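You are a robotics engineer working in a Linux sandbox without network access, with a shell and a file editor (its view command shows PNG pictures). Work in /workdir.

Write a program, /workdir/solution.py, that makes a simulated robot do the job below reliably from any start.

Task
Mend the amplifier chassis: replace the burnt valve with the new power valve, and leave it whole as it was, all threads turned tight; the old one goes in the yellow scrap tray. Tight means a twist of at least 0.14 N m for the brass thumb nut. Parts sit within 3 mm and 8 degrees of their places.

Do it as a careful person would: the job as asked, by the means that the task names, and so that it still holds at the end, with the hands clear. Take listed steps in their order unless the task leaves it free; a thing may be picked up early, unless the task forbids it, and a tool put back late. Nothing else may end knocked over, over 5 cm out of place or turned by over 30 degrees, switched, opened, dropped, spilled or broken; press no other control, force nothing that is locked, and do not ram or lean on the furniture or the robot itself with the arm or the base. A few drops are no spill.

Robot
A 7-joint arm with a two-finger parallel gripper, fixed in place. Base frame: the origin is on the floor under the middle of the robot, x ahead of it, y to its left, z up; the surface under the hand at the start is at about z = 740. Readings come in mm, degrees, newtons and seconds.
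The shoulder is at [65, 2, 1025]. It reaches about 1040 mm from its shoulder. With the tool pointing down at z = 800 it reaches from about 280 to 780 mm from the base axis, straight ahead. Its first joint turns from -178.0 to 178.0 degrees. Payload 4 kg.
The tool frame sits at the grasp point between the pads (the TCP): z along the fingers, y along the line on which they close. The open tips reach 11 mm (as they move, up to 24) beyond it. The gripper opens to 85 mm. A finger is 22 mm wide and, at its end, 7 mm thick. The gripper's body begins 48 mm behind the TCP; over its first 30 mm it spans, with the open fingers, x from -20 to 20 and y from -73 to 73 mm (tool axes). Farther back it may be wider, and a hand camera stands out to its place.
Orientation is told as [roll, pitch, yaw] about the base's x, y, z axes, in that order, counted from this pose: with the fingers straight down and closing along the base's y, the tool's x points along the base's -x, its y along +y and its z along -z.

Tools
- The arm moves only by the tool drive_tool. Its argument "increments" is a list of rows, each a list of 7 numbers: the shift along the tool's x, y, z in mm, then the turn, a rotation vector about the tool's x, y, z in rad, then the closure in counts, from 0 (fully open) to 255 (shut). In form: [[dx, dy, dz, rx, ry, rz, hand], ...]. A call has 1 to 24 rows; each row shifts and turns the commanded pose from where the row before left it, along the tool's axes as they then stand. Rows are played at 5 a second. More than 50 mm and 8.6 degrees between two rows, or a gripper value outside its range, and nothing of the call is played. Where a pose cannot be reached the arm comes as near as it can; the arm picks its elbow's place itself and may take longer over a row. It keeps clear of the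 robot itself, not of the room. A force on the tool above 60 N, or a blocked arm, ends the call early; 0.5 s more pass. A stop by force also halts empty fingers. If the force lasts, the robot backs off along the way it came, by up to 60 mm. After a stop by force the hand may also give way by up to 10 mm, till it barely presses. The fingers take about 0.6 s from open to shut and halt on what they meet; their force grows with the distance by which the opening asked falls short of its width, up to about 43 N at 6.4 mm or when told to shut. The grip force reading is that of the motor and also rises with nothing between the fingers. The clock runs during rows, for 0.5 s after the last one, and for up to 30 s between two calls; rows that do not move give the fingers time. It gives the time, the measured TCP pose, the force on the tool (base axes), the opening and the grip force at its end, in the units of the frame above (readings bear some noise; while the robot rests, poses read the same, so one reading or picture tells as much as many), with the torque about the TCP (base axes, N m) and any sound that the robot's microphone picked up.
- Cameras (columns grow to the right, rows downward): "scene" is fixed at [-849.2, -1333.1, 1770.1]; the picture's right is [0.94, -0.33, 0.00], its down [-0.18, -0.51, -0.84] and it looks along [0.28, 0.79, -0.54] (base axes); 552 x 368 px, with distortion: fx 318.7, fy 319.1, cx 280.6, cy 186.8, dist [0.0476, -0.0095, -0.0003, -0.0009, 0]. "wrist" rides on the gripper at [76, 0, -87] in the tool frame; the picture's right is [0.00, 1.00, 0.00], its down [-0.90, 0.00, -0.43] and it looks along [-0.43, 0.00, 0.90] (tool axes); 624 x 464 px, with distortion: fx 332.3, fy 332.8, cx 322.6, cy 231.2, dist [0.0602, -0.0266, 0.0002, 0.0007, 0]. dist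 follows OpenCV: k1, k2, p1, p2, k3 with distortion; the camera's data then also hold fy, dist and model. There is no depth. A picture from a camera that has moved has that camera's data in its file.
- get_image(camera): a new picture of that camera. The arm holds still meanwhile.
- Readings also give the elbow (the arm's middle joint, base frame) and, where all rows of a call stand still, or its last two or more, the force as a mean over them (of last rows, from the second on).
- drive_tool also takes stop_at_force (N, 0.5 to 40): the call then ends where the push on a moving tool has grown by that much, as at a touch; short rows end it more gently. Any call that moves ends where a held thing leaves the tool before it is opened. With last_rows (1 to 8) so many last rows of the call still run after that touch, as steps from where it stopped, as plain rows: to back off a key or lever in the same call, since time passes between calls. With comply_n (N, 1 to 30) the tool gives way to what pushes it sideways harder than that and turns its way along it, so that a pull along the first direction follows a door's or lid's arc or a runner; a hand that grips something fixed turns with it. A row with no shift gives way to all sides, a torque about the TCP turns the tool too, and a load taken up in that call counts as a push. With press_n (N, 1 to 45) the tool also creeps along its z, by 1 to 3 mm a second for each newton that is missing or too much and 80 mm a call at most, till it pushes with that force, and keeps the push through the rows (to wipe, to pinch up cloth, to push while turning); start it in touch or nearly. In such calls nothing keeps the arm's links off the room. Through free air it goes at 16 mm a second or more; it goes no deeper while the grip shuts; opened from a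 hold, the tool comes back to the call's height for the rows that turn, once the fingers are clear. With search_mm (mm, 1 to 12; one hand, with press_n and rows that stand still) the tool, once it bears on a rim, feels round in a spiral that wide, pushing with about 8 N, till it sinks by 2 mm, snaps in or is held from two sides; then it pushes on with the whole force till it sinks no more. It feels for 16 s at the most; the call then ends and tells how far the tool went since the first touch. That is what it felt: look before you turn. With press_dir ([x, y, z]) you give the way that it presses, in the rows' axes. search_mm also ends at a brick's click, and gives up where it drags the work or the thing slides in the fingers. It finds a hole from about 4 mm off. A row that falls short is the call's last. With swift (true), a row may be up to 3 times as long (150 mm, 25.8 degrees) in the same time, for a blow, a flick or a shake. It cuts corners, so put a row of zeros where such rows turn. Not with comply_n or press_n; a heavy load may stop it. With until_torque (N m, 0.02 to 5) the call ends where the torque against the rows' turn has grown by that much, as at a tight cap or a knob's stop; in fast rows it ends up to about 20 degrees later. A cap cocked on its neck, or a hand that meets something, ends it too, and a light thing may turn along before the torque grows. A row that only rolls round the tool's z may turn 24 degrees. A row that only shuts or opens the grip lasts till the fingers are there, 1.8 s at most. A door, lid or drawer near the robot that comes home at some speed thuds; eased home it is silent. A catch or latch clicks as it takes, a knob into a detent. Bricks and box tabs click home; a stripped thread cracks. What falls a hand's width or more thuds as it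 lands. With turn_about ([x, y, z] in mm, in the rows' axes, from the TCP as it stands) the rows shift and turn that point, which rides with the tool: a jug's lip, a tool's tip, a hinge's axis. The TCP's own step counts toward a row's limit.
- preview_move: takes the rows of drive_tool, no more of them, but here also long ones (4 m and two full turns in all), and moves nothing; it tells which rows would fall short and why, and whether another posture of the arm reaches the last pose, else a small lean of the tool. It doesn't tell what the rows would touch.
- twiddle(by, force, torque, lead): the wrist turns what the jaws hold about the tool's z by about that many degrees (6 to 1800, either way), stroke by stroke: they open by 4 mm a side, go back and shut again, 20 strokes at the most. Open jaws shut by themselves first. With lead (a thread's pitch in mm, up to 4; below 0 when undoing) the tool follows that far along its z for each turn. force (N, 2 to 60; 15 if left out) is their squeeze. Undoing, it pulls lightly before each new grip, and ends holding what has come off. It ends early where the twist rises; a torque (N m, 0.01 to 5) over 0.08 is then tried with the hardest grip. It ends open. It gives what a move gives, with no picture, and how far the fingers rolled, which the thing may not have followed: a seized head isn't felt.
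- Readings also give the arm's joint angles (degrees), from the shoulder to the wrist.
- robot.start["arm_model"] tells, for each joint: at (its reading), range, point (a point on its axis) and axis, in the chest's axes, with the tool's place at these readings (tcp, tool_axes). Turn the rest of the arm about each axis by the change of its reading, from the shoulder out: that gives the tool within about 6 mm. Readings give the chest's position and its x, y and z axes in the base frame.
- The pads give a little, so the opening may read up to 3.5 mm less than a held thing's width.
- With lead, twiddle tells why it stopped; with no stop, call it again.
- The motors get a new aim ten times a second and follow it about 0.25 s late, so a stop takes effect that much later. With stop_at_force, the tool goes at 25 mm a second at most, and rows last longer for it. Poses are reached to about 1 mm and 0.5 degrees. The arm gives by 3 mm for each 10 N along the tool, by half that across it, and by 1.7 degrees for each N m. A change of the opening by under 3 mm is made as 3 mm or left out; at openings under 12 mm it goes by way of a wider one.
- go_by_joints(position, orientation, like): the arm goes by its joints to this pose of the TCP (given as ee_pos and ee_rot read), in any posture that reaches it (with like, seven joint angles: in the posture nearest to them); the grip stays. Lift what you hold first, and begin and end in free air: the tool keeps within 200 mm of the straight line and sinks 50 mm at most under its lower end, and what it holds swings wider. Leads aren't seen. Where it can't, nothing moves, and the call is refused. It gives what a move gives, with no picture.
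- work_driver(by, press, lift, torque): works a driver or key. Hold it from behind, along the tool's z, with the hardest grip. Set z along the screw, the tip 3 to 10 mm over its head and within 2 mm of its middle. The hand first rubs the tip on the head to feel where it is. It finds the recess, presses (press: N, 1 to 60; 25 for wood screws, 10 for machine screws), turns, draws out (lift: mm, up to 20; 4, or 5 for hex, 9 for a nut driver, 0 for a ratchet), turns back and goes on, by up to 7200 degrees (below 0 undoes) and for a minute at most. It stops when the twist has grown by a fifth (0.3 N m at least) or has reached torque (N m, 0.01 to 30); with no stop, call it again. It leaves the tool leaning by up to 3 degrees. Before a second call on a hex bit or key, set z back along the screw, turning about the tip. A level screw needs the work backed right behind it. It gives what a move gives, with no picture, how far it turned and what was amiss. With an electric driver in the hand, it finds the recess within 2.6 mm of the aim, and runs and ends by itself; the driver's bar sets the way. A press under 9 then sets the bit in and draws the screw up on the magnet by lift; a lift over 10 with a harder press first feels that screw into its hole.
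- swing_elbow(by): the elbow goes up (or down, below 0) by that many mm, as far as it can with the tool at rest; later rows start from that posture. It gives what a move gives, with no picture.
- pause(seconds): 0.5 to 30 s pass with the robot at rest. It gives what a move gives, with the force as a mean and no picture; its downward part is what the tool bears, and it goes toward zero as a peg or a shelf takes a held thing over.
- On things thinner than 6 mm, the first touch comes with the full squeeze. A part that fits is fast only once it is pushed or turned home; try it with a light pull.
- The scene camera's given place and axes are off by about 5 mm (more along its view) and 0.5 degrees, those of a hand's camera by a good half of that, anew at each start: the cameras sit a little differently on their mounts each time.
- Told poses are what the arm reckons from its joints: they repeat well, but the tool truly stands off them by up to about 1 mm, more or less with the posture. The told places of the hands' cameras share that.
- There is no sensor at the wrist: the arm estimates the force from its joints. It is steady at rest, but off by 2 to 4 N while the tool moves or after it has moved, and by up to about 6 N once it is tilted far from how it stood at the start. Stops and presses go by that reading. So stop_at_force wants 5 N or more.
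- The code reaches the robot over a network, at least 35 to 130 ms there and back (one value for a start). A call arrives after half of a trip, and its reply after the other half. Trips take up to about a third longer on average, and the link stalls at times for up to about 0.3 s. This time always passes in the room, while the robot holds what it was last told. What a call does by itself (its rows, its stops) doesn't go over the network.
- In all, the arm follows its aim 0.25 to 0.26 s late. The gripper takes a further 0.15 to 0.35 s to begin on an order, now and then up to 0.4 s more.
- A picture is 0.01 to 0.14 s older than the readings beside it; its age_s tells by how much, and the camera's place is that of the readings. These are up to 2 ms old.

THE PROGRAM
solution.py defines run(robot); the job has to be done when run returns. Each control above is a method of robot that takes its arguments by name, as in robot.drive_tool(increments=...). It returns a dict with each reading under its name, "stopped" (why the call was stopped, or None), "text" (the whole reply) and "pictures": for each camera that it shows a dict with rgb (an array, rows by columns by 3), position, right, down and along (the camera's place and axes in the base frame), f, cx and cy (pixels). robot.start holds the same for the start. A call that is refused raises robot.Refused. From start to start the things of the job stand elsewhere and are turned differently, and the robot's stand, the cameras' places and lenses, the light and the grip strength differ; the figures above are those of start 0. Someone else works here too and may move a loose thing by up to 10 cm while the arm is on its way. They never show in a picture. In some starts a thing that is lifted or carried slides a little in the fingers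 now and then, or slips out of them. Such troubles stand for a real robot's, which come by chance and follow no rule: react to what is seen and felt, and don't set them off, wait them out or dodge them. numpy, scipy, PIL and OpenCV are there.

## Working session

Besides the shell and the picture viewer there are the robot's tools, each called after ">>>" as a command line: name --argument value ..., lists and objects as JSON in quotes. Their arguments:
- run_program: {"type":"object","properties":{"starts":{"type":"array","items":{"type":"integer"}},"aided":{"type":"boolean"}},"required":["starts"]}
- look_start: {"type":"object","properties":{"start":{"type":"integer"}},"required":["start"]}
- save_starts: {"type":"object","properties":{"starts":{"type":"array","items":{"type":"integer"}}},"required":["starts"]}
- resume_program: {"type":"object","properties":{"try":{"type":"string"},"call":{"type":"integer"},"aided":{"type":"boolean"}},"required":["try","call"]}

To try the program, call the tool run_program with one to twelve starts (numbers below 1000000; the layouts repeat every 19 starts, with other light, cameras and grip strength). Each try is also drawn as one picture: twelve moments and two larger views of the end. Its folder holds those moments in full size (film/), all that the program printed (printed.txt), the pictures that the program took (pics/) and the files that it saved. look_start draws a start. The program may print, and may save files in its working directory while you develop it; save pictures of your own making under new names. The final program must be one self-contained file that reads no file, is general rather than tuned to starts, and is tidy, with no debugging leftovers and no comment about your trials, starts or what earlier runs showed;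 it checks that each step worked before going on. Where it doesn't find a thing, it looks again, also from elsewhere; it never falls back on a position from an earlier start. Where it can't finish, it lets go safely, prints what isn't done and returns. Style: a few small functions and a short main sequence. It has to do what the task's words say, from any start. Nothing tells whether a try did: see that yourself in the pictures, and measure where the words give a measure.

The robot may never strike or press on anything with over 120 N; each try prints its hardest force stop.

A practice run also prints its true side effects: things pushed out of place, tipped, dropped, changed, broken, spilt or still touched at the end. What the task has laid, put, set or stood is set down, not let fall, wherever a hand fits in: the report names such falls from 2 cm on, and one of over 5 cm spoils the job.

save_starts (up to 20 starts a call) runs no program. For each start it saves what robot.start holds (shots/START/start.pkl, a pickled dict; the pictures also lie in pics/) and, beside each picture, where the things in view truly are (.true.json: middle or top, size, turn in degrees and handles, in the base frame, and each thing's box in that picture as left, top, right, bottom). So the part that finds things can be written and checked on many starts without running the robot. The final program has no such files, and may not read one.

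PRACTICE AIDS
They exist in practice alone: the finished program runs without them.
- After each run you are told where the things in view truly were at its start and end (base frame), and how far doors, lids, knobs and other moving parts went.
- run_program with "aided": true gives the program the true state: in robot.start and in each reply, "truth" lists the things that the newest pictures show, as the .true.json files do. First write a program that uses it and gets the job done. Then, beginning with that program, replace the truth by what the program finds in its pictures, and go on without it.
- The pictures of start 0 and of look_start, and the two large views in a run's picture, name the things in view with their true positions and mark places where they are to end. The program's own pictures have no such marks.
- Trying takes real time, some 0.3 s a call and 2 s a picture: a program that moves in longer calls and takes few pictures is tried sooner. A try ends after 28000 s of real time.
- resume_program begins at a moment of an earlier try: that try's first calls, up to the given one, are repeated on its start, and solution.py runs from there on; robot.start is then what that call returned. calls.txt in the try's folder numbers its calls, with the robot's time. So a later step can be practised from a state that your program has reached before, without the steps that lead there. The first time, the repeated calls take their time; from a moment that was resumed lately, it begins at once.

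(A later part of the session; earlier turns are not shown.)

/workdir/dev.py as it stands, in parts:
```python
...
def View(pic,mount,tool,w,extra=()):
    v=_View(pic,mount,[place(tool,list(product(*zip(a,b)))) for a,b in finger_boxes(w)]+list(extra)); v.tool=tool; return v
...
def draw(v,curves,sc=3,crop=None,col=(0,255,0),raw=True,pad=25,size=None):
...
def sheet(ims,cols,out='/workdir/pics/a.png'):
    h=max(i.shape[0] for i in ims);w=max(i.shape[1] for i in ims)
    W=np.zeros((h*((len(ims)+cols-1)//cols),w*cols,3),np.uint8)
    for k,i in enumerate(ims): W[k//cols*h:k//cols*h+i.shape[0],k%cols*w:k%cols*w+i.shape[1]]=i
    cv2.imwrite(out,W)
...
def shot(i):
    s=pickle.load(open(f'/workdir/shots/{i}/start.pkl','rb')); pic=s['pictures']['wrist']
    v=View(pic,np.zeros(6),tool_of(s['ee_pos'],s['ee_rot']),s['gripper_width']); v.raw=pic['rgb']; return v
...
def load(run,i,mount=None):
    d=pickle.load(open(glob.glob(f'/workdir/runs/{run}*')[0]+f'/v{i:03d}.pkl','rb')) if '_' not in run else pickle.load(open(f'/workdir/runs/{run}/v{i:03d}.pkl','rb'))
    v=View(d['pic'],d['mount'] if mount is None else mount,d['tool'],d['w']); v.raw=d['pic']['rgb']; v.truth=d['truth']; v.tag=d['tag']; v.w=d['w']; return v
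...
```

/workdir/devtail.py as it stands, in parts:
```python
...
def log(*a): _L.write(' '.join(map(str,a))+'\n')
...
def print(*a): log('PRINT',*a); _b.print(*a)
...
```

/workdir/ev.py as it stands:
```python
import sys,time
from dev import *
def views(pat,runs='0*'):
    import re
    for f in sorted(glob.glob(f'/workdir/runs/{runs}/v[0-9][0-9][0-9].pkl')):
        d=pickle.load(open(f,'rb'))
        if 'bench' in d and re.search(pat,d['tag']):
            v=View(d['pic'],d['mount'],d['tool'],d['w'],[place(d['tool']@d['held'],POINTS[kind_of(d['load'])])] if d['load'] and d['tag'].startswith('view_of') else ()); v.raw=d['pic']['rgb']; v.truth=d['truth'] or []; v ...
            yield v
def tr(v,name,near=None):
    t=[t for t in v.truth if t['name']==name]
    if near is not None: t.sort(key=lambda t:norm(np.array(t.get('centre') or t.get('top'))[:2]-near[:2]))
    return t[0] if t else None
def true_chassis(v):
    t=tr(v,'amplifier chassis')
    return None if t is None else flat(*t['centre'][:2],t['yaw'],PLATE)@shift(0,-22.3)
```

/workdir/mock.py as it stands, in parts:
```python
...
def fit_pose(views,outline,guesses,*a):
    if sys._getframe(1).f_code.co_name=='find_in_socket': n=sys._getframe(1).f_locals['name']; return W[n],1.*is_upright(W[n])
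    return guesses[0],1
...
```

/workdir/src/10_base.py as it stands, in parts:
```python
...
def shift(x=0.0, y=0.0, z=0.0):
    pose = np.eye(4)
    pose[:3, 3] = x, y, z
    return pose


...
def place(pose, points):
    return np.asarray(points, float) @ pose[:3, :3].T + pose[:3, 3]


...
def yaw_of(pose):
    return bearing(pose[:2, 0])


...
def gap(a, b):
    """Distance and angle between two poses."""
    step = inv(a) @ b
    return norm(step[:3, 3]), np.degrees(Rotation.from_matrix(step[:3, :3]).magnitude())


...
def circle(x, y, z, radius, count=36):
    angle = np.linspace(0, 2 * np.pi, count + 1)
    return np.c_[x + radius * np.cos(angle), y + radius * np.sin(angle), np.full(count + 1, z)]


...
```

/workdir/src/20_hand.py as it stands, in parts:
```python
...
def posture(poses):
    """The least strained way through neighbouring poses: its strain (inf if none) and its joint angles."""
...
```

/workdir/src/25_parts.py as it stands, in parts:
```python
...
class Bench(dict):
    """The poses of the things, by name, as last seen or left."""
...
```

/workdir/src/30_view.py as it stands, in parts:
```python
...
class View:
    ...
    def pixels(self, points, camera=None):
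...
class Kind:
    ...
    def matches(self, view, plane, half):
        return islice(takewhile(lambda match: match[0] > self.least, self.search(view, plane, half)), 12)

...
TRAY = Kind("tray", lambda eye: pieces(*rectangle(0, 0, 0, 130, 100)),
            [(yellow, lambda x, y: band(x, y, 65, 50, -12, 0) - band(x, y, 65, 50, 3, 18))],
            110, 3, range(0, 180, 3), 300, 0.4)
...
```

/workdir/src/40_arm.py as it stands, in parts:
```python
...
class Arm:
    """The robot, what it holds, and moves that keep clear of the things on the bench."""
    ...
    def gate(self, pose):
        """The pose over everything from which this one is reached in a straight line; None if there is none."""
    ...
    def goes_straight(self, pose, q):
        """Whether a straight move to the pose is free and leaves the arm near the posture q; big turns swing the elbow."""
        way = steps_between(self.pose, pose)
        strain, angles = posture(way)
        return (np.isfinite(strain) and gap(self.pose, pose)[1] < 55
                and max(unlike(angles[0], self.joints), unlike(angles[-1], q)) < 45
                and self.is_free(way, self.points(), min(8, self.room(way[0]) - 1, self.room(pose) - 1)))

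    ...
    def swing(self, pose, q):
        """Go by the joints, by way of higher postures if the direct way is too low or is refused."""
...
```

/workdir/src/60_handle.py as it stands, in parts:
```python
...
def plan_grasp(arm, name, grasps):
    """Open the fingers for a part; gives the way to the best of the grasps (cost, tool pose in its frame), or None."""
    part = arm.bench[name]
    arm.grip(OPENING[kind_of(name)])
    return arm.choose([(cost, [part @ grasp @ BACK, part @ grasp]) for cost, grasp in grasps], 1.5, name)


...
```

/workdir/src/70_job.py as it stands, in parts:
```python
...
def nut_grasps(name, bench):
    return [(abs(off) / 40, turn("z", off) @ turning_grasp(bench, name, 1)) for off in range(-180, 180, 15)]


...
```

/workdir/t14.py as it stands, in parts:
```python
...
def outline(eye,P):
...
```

```bash
cd /workdir && grep -n "PRINT\|LOCATED" runs/023_start158/log.txt runs/023_start162/log.txt runs/023_start156/log.txt | cut -c14-150
```

```text
t158/log.txt:25:LOCATED new valve chassis [276. 164. -39.] board [239. 111.  16.] tilt 92
t158/log.txt:50:LOCATED new valve chassis [236. 118. -38.] board [202.  62.  16.] tilt 0
t158/log.txt:79:LOCATED left nut chassis [-197.   22.  -42.] board [-221.  -72.   13.] tilt 0
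t158/log.txt:110:LOCATED right nut chassis [173. 112. -42.] board [140.  50.  13.] tilt 0
t158/log.txt:130:LOCATED guard chassis [ 78. 179. -38.] board [ 40. 109.  17.] tilt 0
t158/log.txt:161:LOCATED burnt valve chassis [229.  23. -35.] board [203. -34.  20.] tilt 92
t158/log.txt:173:PRINT Trouble: no place for the burnt valve is in reach.
t158/log.txt:186:LOCATED burnt valve chassis [-108.  163.  -39.] board [-145.   77.   16.] tilt 92
t158/log.txt:200:PRINT Trouble: no place for the burnt valve is in reach.
t158/log.txt:213:LOCATED burnt valve chassis [-107.  162.  -39.] board [-143.   76.   16.] tilt 92
t158/log.txt:217:PRINT Trouble: the burnt valve is not where it should be.
t158/log.txt:235:LOCATED burnt valve chassis [-219.   92.  -39.] board [-249.   -4.   16.] tilt 92
t158/log.txt:251:PRINT Trouble: no place for the burnt valve is in reach.
t158/log.txt:272:LOCATED burnt valve chassis [-76. 196. -39.] board [-115.  113.   16.] tilt 92
t158/log.txt:288:PRINT Trouble: no place for the burnt valve is in reach.
t158/log.txt:300:LOCATED burnt valve chassis [177. -33. -39.] board [156. -94.  16.] tilt 92
t158/log.txt:312:PRINT Trouble: no place for the burnt valve is in reach.
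t158/log.txt:313:PRINT Not done: take out the burnt valve; have both nuts at hand; plug in the new valve; put the guard back; tighten the
t162/log.txt:104:PRINT Trouble: the new valve was not found.
t162/log.txt:110:LOCATED new valve chassis [ 210. -153.  -38.] board [206.  55.  16.] tilt 0
t162/log.txt:136:LOCATED left nut chassis [-85. 183. -42.] board [-240.   30.   13.] tilt 0
t162/log.txt:163:LOCATED right nut chassis [ -1. 172. -42.] board [-180.   89.   13.] tilt 0
t162/log.txt:183:LOCATED guard chassis [  49. -118.  -38.] board [ 80. -50.  17.] tilt 0
t162/log.txt:213:LOCATED burnt valve chassis [ 117. -276.  -35.] board [245. -94.  20.] tilt 92
t162/log.txt:218:LOCATED new valve chassis [ 210. -153.  -38.] board [206.  55.  16.] tilt 0
t162/log.txt:267:PRINT Trouble: the new valve does not go into its socket.
t162/log.txt:285:LOCATED new valve chassis [ 211. -153.  -38.] board [207.  56.  16.] tilt 0
t162/log.txt:318:LOCATED new valve chassis [29. -1.  6.] board [-26.   7.  61.] tilt 2
t162/log.txt:321:LOCATED guard chassis [  50. -119.  -38.] board [ 80. -50.  17.] tilt 0
t162/log.txt:346:LOCATED left nut chassis [-84. 183. -42.] board [-240.   31.   13.] tilt 0
t162/log.txt:383:LOCATED right nut chassis [ -0. 171. -42.] board [-179.   90.   13.] tilt 0
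t162/log.txt:429:LOCATED burnt valve chassis [ 117. -276.  -35.] board [245. -93.  20.] tilt 92
t162/log.txt:430:PRINT The amplifier is mended.
t156/log.txt:19:LOCATED new valve chassis [249.  20. -38.] board [203.  57.  16.] tilt 0
t156/log.txt:48:LOCATED left nut chassis [-100. -113.  -42.] board [-140.  -91.   13.] tilt 0
t156/log.txt:68:PRINT Trouble: the right nut slipped out of the fingers.
t156/log.txt:96:LOCATED right nut chassis [ 160. -108.  -42.] board [120. -75.  13.] tilt 0
t156/log.txt:116:LOCATED guard chassis [  20. -119.  -38.] board [-20. -91.  17.] tilt 0
t156/log.txt:148:LOCATED burnt valve chassis [ 234. -120.  -35.] board [194. -84.  20.] tilt 92
t156/log.txt:153:LOCATED new valve chassis [248.  20. -38.] board [202.  57.  16.] tilt 0
t156/log.txt:186:LOCATED new valve chassis [28. -0.  5.] board [-17.  28.  60.] tilt 1
t156/log.txt:191:LOCATED guard chassis [  19. -118.  -38.] board [-21. -91.  17.] tilt 0
t156/log.txt:214:LOCATED left nut chassis [-101. -113.  -42.] board [-141.  -91.   13.] tilt 0
t156/log.txt:251:LOCATED right nut chassis [ 159. -109.  -42.] board [119. -75.  13.] tilt 0
t156/log.txt:289:LOCATED burnt valve chassis [ 233. -121.  -35.] board [193. -84.  20.] tilt 92
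t156/log.txt:290:PRINT The amplifier is mended.
```

```bash
cd /workdir && sed -n '201,203p;299,303p' runs/023_start153/log.txt | cut -c1-200; grep -n -i "refus" runs/023_start153/calls.txt | head -12 | cut -c1-420; grep -c -i refus runs/023_start1*/calls.txt
```

```text
LOCATED new valve chassis [28. -0.  6.] board [ 16. -57.  61.] tilt 0
    t544 W750 move<go_up<travel [277.2, 453.1, 959.2] [-0.2, -22.4, 120.1] F [-1.5, 0.2, -1.0] Tz -0.24 w 36.0 q [52, 24, 1, 96, -26, 53, -96] 
    t546 W752 by_joints<by_joints<swing [140.3, 452.4, 945.2] [-8.9, -1.5, 179.1] F [1.4, 0.8, -0.2] Tz -0.06 w 36.0 q [77, 20, 0, 101, -4, 49, -76] 
LOCATED right nut chassis [-229. -106.  -42.] board [-260.  -92.   13.] tilt 0
    t775 W1049 grip<plan_grasp<lay_out [-41.3, 401.9, 837.5] [0.0, 17.4, -150.0] F [0.9, -0.7, -2.0] Tz -0.07 w 34.0 q [98, 33, -26, 112, 45, 46, -125] 
    t776 W1050 grip<plan_grasp<reach_for [-41.3, 401.9, 837.5] [0.0, 17.4, -150.0] F [0.8, -0.7, -2.0] Tz -0.07 w 34.0 q [98, 33, -26, 112, 45, 46, -125] 
    t778 W1051 move<go_up<travel [-41.5, 402.5, 959.8] [-0.1, 17.4, -150.1] F [-2.0, 0.7, -1.4] Tz -0.33 w 34.0 q [85, 24, -43, 102, 37, 66, -114] 
PRINT Trouble: there is no way to the next pose.
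runs/023_start152/calls.txt:0
runs/023_start153/calls.txt:0
runs/023_start154/calls.txt:0
runs/023_start155/calls.txt:0
runs/023_start156/calls.txt:0
runs/023_start157/calls.txt:0
runs/023_start158/calls.txt:0
runs/023_start159/calls.txt:0
runs/023_start160/calls.txt:0
runs/023_start161/calls.txt:0
runs/023_start162/calls.txt:0
runs/023_start163/calls.txt:0
```

```bash
cd /workdir && ls runs/023_start153 | grep -v "^v[0-9]"; awk '$0 ~ /go_by_joints/' runs/023_start153/calls.txt | sed -n '1,3p' | cut -c1-250; grep -n "" runs/023_start153/calls.txt | awk -F'[ :]+' '{print}' | sed -n '205,228p' | cut -c1-260
```

```text
calls.txt
film
film.png
log.txt
pics
printed.txt
solution.py
2 7.6 s go_by_joints
8 23.8 s go_by_joints
12 37.9 s go_by_joints
205:205 561.2 s get_image
206:206 565.5 s drive_tool
207:207 566.4 s drive_tool
208:208 568.6 s drive_tool
209:209 568.7 s get_image
210:210 569.8 s drive_tool
211:211 570.5 s go_by_joints
212:212 570.6 s get_image
213:213 572.9 s drive_tool
214:214 574.7 s drive_tool
215:215 576.7 s drive_tool
216:216 578.3 s drive_tool
217:217 583.9 s go_by_joints
218:218 584.7 s drive_tool
219:219 584.7 s get_image
220:220 585.9 s drive_tool
221:221 586.8 s go_by_joints
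222:222 590.0 s drive_tool
223:223 591.6 s drive_tool
224:224 592.9 s drive_tool
225:225 595.1 s go_by_joints
226:226 596.3 s go_by_joints
227:227 597.8 s go_by_joints
228:228 598.7 s go_by_joints
```

```bash
cd /workdir && cat > t50.py <<'E'
from dev import *
import re
L=open('runs/023_start153/log.txt').read().split('\n')
n=int(re.findall(r'look (\d+)',' '.join(L[:299]))[-1]); d=pickle.load(open(f'runs/023_start153/v{n:03d}.pkl','rb'))
b=Bench(d['bench'])
class R:
    class Refused(Exception): pass
    start={'ee_pos':[-41.5,402.5,959.8],'ee_rot':[-0.1,17.4,-150.1],'gripper_width':34,'joint angles':[85,24,-43,102,37,66,-114]}
    def go_by_joints(s,**k): print('  go',np.round(k['position']),np.round(k['orientation']),np.round(k['like'])); raise s.Refused
    def drive_tool(s,**k): return dict(s.start,stopped=None)
arm=Arm(R(),b); poses=plan_grasp(arm,'right nut',nut_grasps('right nut',b)); print(poses[0],b['right nut'][:3,3])
enter=arm.gate(poses[0]); q=posture([enter,*poses])[1][0]; print(q,arm.goes_straight(enter,q),gap(arm.pose,enter))
try: arm.swing(enter,q)
except Failed as e: print(e)
E
python3 t50.py; grep -n " 77[5-9]\.[0-9] s" runs/023_start153/calls.txt
```

```text
[[ -1.    -0.01   0.    -0.85]
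 [ -0.01   1.     0.   424.71]
 [ -0.     0.    -1.   831.  ]
 [  0.     0.     0.     1.  ]] [ -0.85 424.71 763.  ]
[98.15 21.36  0.   97.32  0.   61.32 82.14] False (np.float64(46.439102646339286), np.float64(150.7315629447258))
  go [ -1. 425. 956.] [0. 0. 0.] [98. 21.  0. 97.  0. 61. 82.]
  go [-16. 405. 948.] [  9.  -2. -75.] [ 92.  23. -22. 100.  19.  64. -16.]
  go [-26. 408. 952.] [  10.    8. -112.] [ 88.  23. -32. 101.  28.  65. -65.]
  go [ -41.  420. 1063.] [ -14.   25. -156.] [  85   10  -43  102   37   66 -114]
  go [ -41.  421. 1013.] [  -7.   21. -153.] [  85.   17.  -43.  102.   37.   66. -114.]
  go [-41. 420. 988.] [  -4.   19. -152.] [  85.   20.  -43.  102.   37.   66. -114.]
  go [ -41.  420. 1063.] [ -14.   25. -156.] [  85   10  -43  102   37   66 -114]
  go [ -41.  421. 1013.] [  -7.   21. -153.] [  85.   17.  -43.  102.   37.   66. -114.]
  go [-41. 420. 988.] [  -4.   19. -152.] [  85.   20.  -43.  102.   37.   66. -114.]
there is no way to the next pose
285:285 775.2 s drive_tool
286:286 776.2 s drive_tool
287:287 777.6 s drive_tool
```

```bash
cd /workdir && cat > solution.py <<'E'
def run(robot):
    s=robot.start; print(s['ee_pos'],s['ee_rot'],s['joint angles'],s['elbow'])
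    for p,o,q in (([-1,425,956],[0,0,0],[98,21,0,97,0,61,82]),([-26,408,952],[10,8,-112],[88,23,-32,101,28,65,-65]),([-41,420,988],[-4,19,-152],[85,20,-43,102,37,66,-114]),([-41,420,988],[-4,19,-152],None),([-1,425,956],[0,0,0],None)):
        try: r=robot.go_by_joints(position=p,orientation=o,**({'like':q} if q else {})); print('ok',r['ee_pos'],r['joint angles'])
        except robot.Refused as e: print('refused',e)
E
```

```text
(no output)
```

>>> resume_program --try "023_start153" --call 287 --aided true

```text
start 153: the program ran to its end; ended at 784 s after 5 calls; force stops 0; side effects: none; picture: runs/024_start153/film.png
truly, at the start (base frame, mm): amplifier chassis middle [253.0, 487.0, 829.0], turned -16.0 degrees; red valve guard middle [247.0, 465.0, 885.0], turned -16.0 degrees; power valve middle [220.0, 473.0, 841.0], turned -16.0 degrees; power valve middle [460.0, 620.0, 765.0], turned 100.0 degrees; brass thumb nut middle [314.0, 446.0, 900.0], turned -16.0 degrees; burnt valve middle [274.0, 458.0, 841.0], turned -16.0 degrees; yellow scrap tray inside top [482.0, 441.0, 754.0], turned 0.0 degrees; yellow scrap tray middle [482.0, 441.0, 762.0], turned 0.0 degrees
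truly, at the end (base frame, mm): amplifier chassis middle [253.0, 487.0, 829.0], turned -16.0 degrees; red valve guard middle [248.0, 466.0, 885.0], turned 164.0 degrees; power valve middle [220.0, 473.0, 841.0], turned -16.0 degrees; power valve middle [274.0, 457.0, 841.0], turned -16.0 degrees; brass thumb nut middle [-2.0, 424.0, 756.0], turned 3.0 degrees; burnt valve middle [491.0, 442.0, 769.0], turned 51.0 degrees; yellow scrap tray inside top [482.0, 441.0, 754.0], turned 0.0 degrees; amplifier board middle [261.0, 517.0, 753.0], turned 0.0 degrees; amplifier leaflet middle [162.0, 829.0, 873.0], turned 5.0 degrees
truly, parts that move: brown carton front bottom flap turns from 90 (shut) to 0 (open) degrees: 0.2 at the start, 0.2 to 0.2 on the way, 0.2 at the end
[-24.3, 366.8, 959.2] [-0.1, 17.8, -140.5] [71.8, 21.9, -59.0, 112.0, 41.7, 63.2, -111.0] [115.1, 142.0, 1417.0]
refused it found no way there; nothing moved
ok [-25.8, 407.5, 951.8] [88.4, 24.3, -31.8, 99.8, 27.7, 64.9, -64.1]
refused it found no way there; nothing moved
ok [-40.7, 419.5, 988.4] [74.0, 29.6, -63.4, 100.1, 47.8, 74.7, -123.0]
ok [-1.2, 425.2, 956.0] [61.0, 33.0, -57.7, 95.9, 29.8, 67.9, 53.6]
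```

View /workdir/runs/023_start153/film.png

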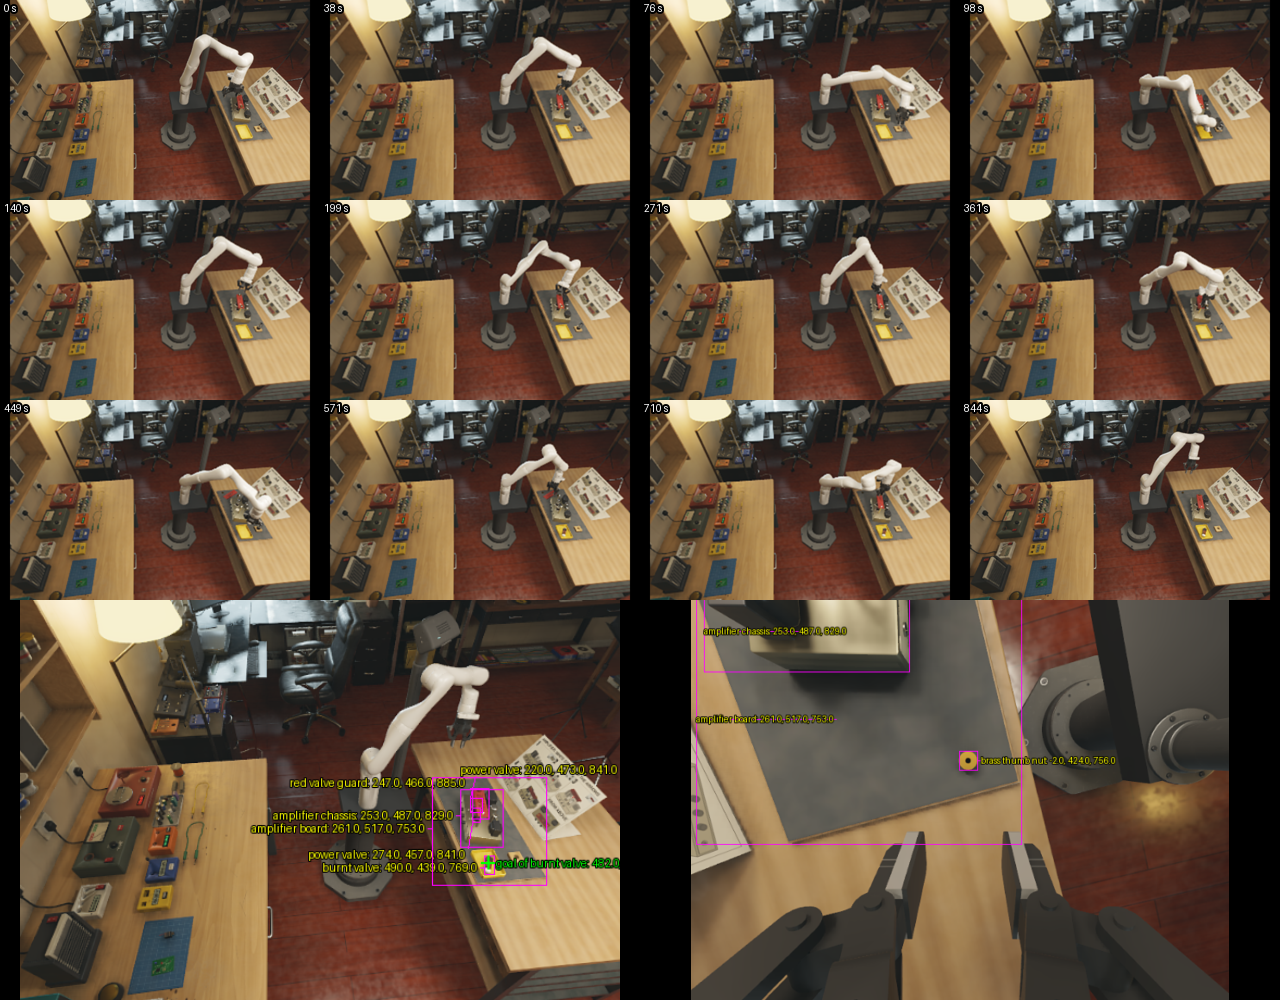

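```bash
cd /workdir && cat > t51.py <<'E'
from dev import *
ims=[]
for i in (0,1,6,8,10,3):
    s=pickle.load(open(f'shots/{i}/start.pkl','rb')); pic=s['pictures']['scene']
    v=View(pic,np.zeros(6),shift(z=5000),85); v.raw=pic['rgb']; print(i,np.round(pic['position']))
    c=v.pixels(np.array([0,80,1250.])); x0,y0=int(max(0,c[0]-62)),int(max(0,c[1]-75))
    im=cv2.resize(np.uint8(v.raw)[y0:y0+150,x0:x0+124,::-1],None,fx=4,fy=4,interpolation=cv2.INTER_CUBIC)
    im=np.uint8(255*(im/255)**.6)
    for z in range(800,1801,100):
        p=(v.pixels(np.array([-100,170,z]))-(x0,y0)+.5)*4; cv2.circle(im,tuple(np.int32(p)),2,(0,255,0),-1); cv2.putText(im,str(z),tuple(np.int32(p)+(25,0)),0,.35,(0,255,255),1)
    ims.append(im)
sheet(ims,3)
E
python3 t51.py
```

```text
0 [ -849. -1333.  1770.]
1 [2073. -156. 2287.]
6 [-766.  300. 2315.]
8 [-632.  428. 2100.]
10 [  831. -1374.  1865.]
3 [-913. -825. 2042.]
```

View /workdir/pics/a.png

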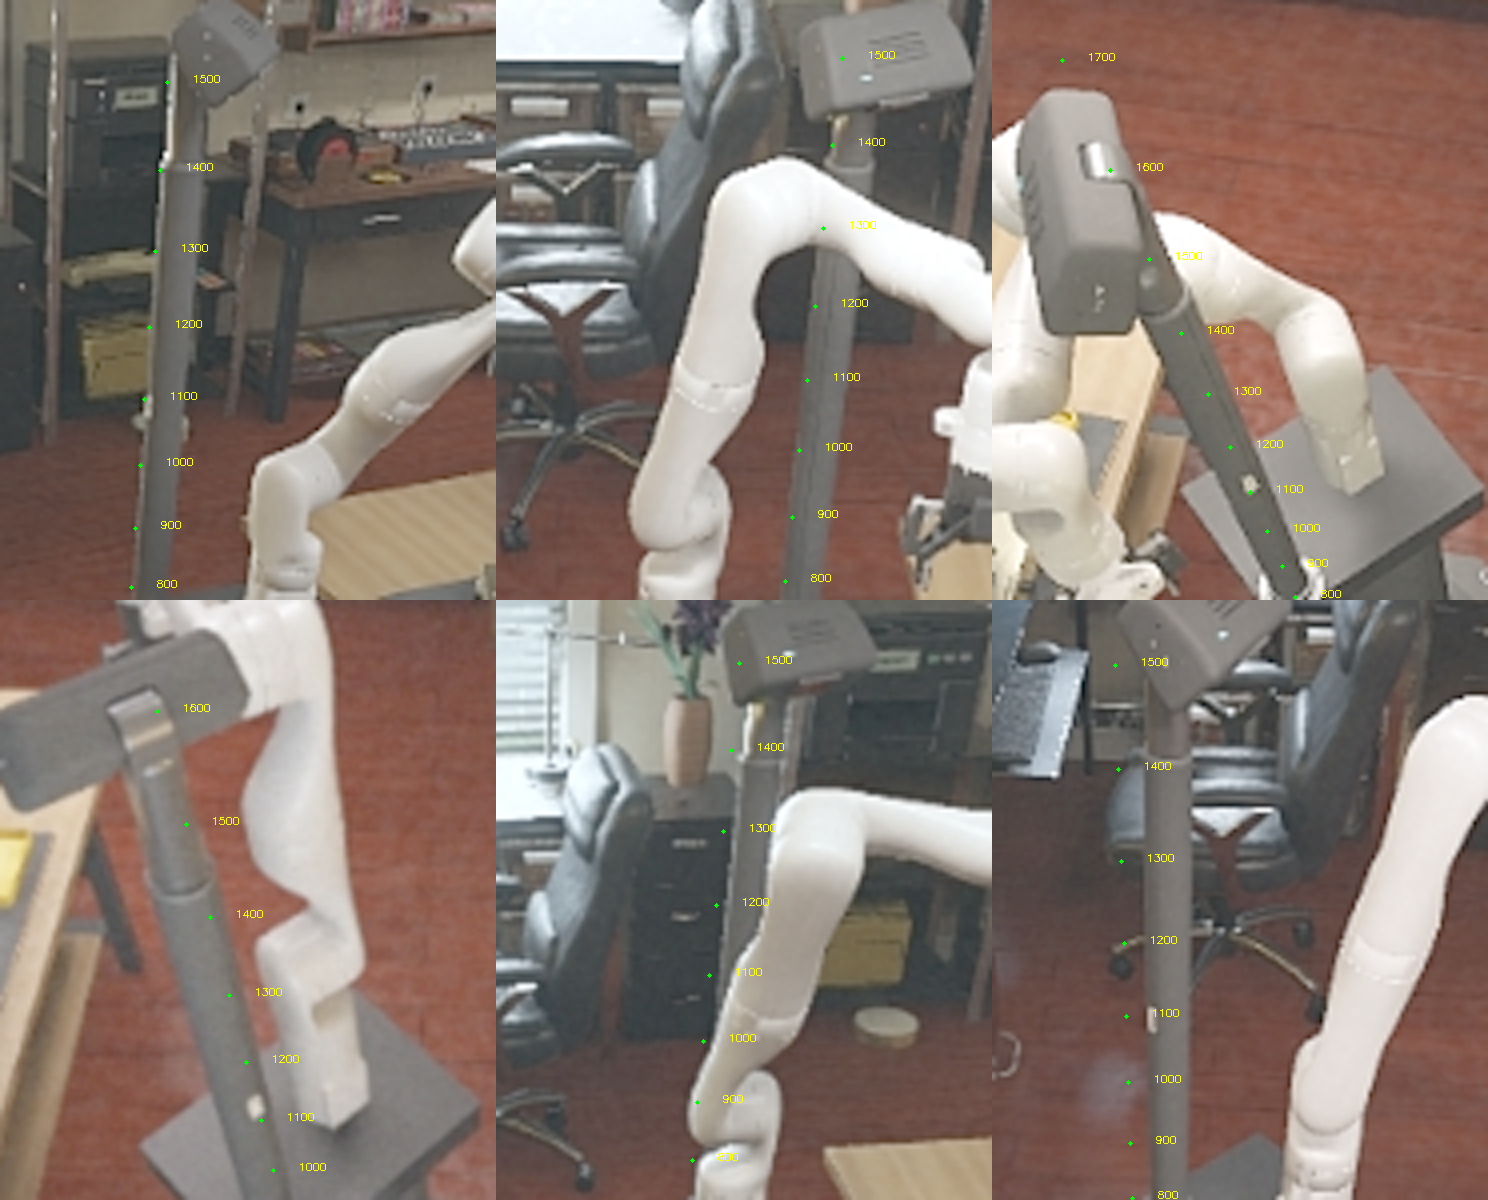

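```bash
cd /workdir && sed -n '143,174p' runs/023_start158/log.txt | cut -c1-175 | sed 's/ F \[.*\] Tz/ Tz/'; python3 - <<'E'
from dev import *
for i in range(26,36):
    d=pickle.load(open(f'runs/023_start158/v{i:03d}.pkl','rb')); t=d['bench']['tray']; print(i,d['tag'],t[:3,3],yaw_of(t).round(),[(x['name'],x.get('centre')) for x in d['truth'] if 'tray' in x['name'] and x.get('centre') or 'burnt' in x['name']])
E
```

```text
    t439 W628 move<reach_for<take [165.7, 484.8, 873.3] [-0.1, -45.1, 137.1] Tz 0.12 w 36.3 q [48, 38, -4, 109, -62, 49, -44] 
    t441 W631 grip<take<scrap [165.8, 484.8, 873.3] [-0.1, -44.9, 137.1] Tz -0.14 w 28.1 q [48, 38, -4, 109, -62, 49, -44] 
    t443 W636 move<lift<take [165.0, 484.5, 897.3] [-0.1, -45.0, 137.1] Tz 0.03 w 28.1 q [49, 35, -3, 108, -60, 51, -48] heard: pop
    t445 W640 move<go_up<travel [164.4, 484.4, 1010.5] [-0.1, -45.0, 137.1] Tz -0.11 w 28.1 q [50, 23, -1, 101, -51, 62, -66] 
    t451 W648 by_joints<by_joints<swing [270.8, 418.2, 988.9] [-40.0, 0.3, -140.1] Tz 0.03 w 28.1 q [36, 24, -2, 101, -44, 63, 25] 
    t456 W655 by_joints<by_joints<swing [354.1, 327.6, 970.2] [0.1, 34.8, -56.9] Tz -0.12 w 28.1 q [25, 24, 1, 101, -38, 66, 118] 
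    t457 W656 move<travel<hover [354.3, 327.6, 941.3] [0.1, 34.9, -56.7] Tz 0.04 w 28.1 q [24, 27, 0, 103, -40, 62, 122] 
  [look 29] lay_in_tray<scrap<remove_burnt_valve
    t460 W662 move<travel<view_of [369.2, 323.1, 964.0] [0.1, 17.3, -44.7] Tz -0.02 w 28.1 q [36, 24, 3, 93, -20, 66, 110] 
  [look 30] view_of<lookouts<find<lay_in_tray
    t462 W669 move<travel<hover [360.8, 330.8, 820.8] [0.4, 34.9, -47.7] Tz 0.04 w 28.1 q [22, 42, -3, 102, -40, 52, 136] 
    t464 W671 move<put_down<lay_in_tray [359.8, 331.4, 788.5] [0.4, 35.5, -47.6] Tz 0.03 w 28.1 q [21, 47, -5, 103, -41, 49, 139] 
    t466 W674 grip<release<put_down [359.7, 331.2, 788.7] [0.4, 35.6, -47.7] Tz 0.03 w 37.0 q [21, 47, -5, 103, -41, 49, 139] 
    t468 W675 move<draw_back<release [381.6, 306.9, 831.3] [0.0, 35.0, -48.0] Tz -0.14 w 37.0 q [19, 42, -3, 100, -37, 56, 136] 
    t470 W679 move<travel<view_of [378.1, 333.0, 964.1] [0.3, 17.4, -29.8] Tz 0.11 w 37.0 q [36, 29, 0, 85, -17, 73, 120] 
  [look 31] view_of<lookouts<find<find_tray
    t472 W686 move<travel<view_of [379.9, 330.5, 886.2] [0.1, 17.6, -29.9] Tz 0.14 w 37.0 q [35, 34, 0, 92, -18, 61, 125] 
  [look 32] view_of<lookouts<find_lying<locate
LOCATED burnt valve chassis [229.  23. -35.] board [203. -34.  20.] tilt 92
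    t479 W711 grip<plan_grasp<reach_for [380.0, 330.9, 886.5] [0.2, 17.5, -29.9] Tz 0.14 w 37.0 q [35, 34, 0, 92, -18, 61, 125] 
    t483 W718 move<travel<reach_for [346.6, 343.7, 834.3] [0.3, 0.0, -47.7] Tz 0.17 w 37.0 q [58, 33, 12, 104, -10, 42, 91] 
  [look 33] reach_for<take<scrap<remove_burnt_valve
    t484 W720 move<settle<reach_for [346.4, 343.8, 817.5] [-0.1, 0.0, -47.6] Tz 0.12 w 37.0 q [57, 35, 11, 104, -10, 40, 91] 
    t485 W721 by_joints<settle<reach_for [346.5, 343.8, 818.0] [0.0, 0.0, -47.6] Tz 0.13 w 37.0 q [57, 35, 11, 104, -10, 40, 91] 
  [look 34] reach_for<take<scrap<remove_burnt_valve
    t487 W724 move<reach_for<take [345.7, 344.0, 779.2] [-0.1, 0.0, -47.6] Tz 0.17 w 37.0 q [57, 40, 11, 105, -12, 35, 93] 
    t489 W726 grip<take<scrap [345.7, 344.1, 779.1] [-0.1, 0.0, -47.6] Tz 0.17 w 27.7 q [57, 40, 11, 106, -12, 35, 93] 
    t491 W728 move<lift<take [346.1, 344.6, 805.0] [0.0, 0.0, -47.6] Tz 0.0 w 27.7 q [58, 37, 11, 105, -11, 39, 92] 
    t496 W738 move<travel<hover [352.5, 376.0, 929.5] [0.0, -2.0, 2.2] Tz 0.11 w 27.7 q [53, 28, 0, 92, 1, 58, 128] 
  [look 35] lay_in_tray<scrap<remove_burnt_valve
PRINT Trouble: no place for the burnt valve is in reach.
    t502 W749 move<travel<view_of [181.5, 499.0, 1029.0] [-0.1, 17.7, -15.2] Tz 0.09 w 27.7 q [63, 30, -3, 71, -15, 81, 100] 
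26 view_of<lookouts<find<find_tray [337.87 354.57 770.  ] 123.0 [('burnt valve', [158.0, 491.0, 841.0]), ('yellow scrap tray', [339.0, 355.0, 762.0])]
27 reach_for<take<scrap<remove_burnt_valve [336.37 355.53 770.  ] 123.0 [('burnt valve', [158.0, 491.0, 841.0]), ('yellow scrap tray', [339.0, 355.0, 762.0])]
28 reach_for<take<scrap<remove_burnt_valve [336.37 355.53 770.  ] 123.0 [('burnt valve', [158.0, 491.0, 841.0]), ('yellow scrap tray', [339.0, 355.0, 762.0])]
29 lay_in_tray<scrap<remove_burnt_valve [336.37 355.53 770.  ] 123.0 [('burnt valve', [337.0, 353.0, 925.0]), ('yellow scrap tray', [339.0, 355.0, 762.0])]
30 view_of<lookouts<find<lay_in_tray [336.37 355.53 770.  ] 123.0 [('burnt valve', [352.0, 340.0, 940.0]), ('yellow scrap tray', [339.0, 355.0, 762.0])]
31 view_of<lookouts<find<find_tray [338.17 355.87 770.  ] 122.0 [('burnt valve', [341.0, 350.0, 769.0]), ('yellow scrap tray', [339.0, 355.0, 762.0])]
32 view_of<lookouts<find_lying<locate [342.75 376.04 770.  ] -148.0 [('burnt valve', [341.0, 350.0, 769.0]), ('yellow scrap tray', [339.0, 355.0, 762.0])]
33 reach_for<take<scrap<remove_burnt_valve [342.75 376.04 770.  ] -148.0 [('burnt valve', [341.0, 350.0, 769.0]), ('yellow scrap tray', [339.0, 355.0, 762.0])]
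34 reach_for<take<scrap<remove_burnt_valve [342.75 376.04 770.  ] -148.0 [('burnt valve', [341.0, 350.0, 769.0]), ('yellow scrap tray', [339.0, 355.0, 762.0])]
35 lay_in_tray<scrap<remove_burnt_valve [342.75 376.04 770.  ] -148.0 [('burnt valve', [346.0, 376.0, 919.0]), ('yellow scrap tray', [339.0, 355.0, 762.0])]
```

```bash
cd /workdir && cat > t52.py <<'E'
from ev import *
ims=[]
for v in views('find_tray|lay_in_tray$|^lay_in_tray|find<lay_in','023_start158'):
    if int(v.id[-3:]) not in (26,29,30,31): continue
    g=v.d['bench']['tray']
    for s,p in islice(TRAY.matches(v,g,180),4):
        p,q=fit_pose([v],TRAY.outline,[p],TRAY.leeway); print(v.id,'%.2f %.2f'%(s,q),p[:3,3],yaw_of(p).round())
    ims.append(draw(v,[place(g,TRAY.outline(0).mean(1))],sc=.75,crop=(0,0,624,464),raw=False))
sheet(ims,2)
E
python3 t52.py 2>/dev/null
```

```text
023_start158:026 0.84 0.60 [336.37 355.53 770.  ] 123.0
023_start158:026 0.43 0.56 [342.29 376.32 770.  ] -148.0
023_start158:030 0.68 0.65 [338.17 355.87 770.  ] 122.0
023_start158:030 0.40 0.65 [350.45 380.97 770.  ] -148.0
023_start158:031 0.86 0.50 [338.18 355.51 770.  ] 122.0
023_start158:031 0.42 0.52 [342.75 376.04 770.  ] -148.0
```

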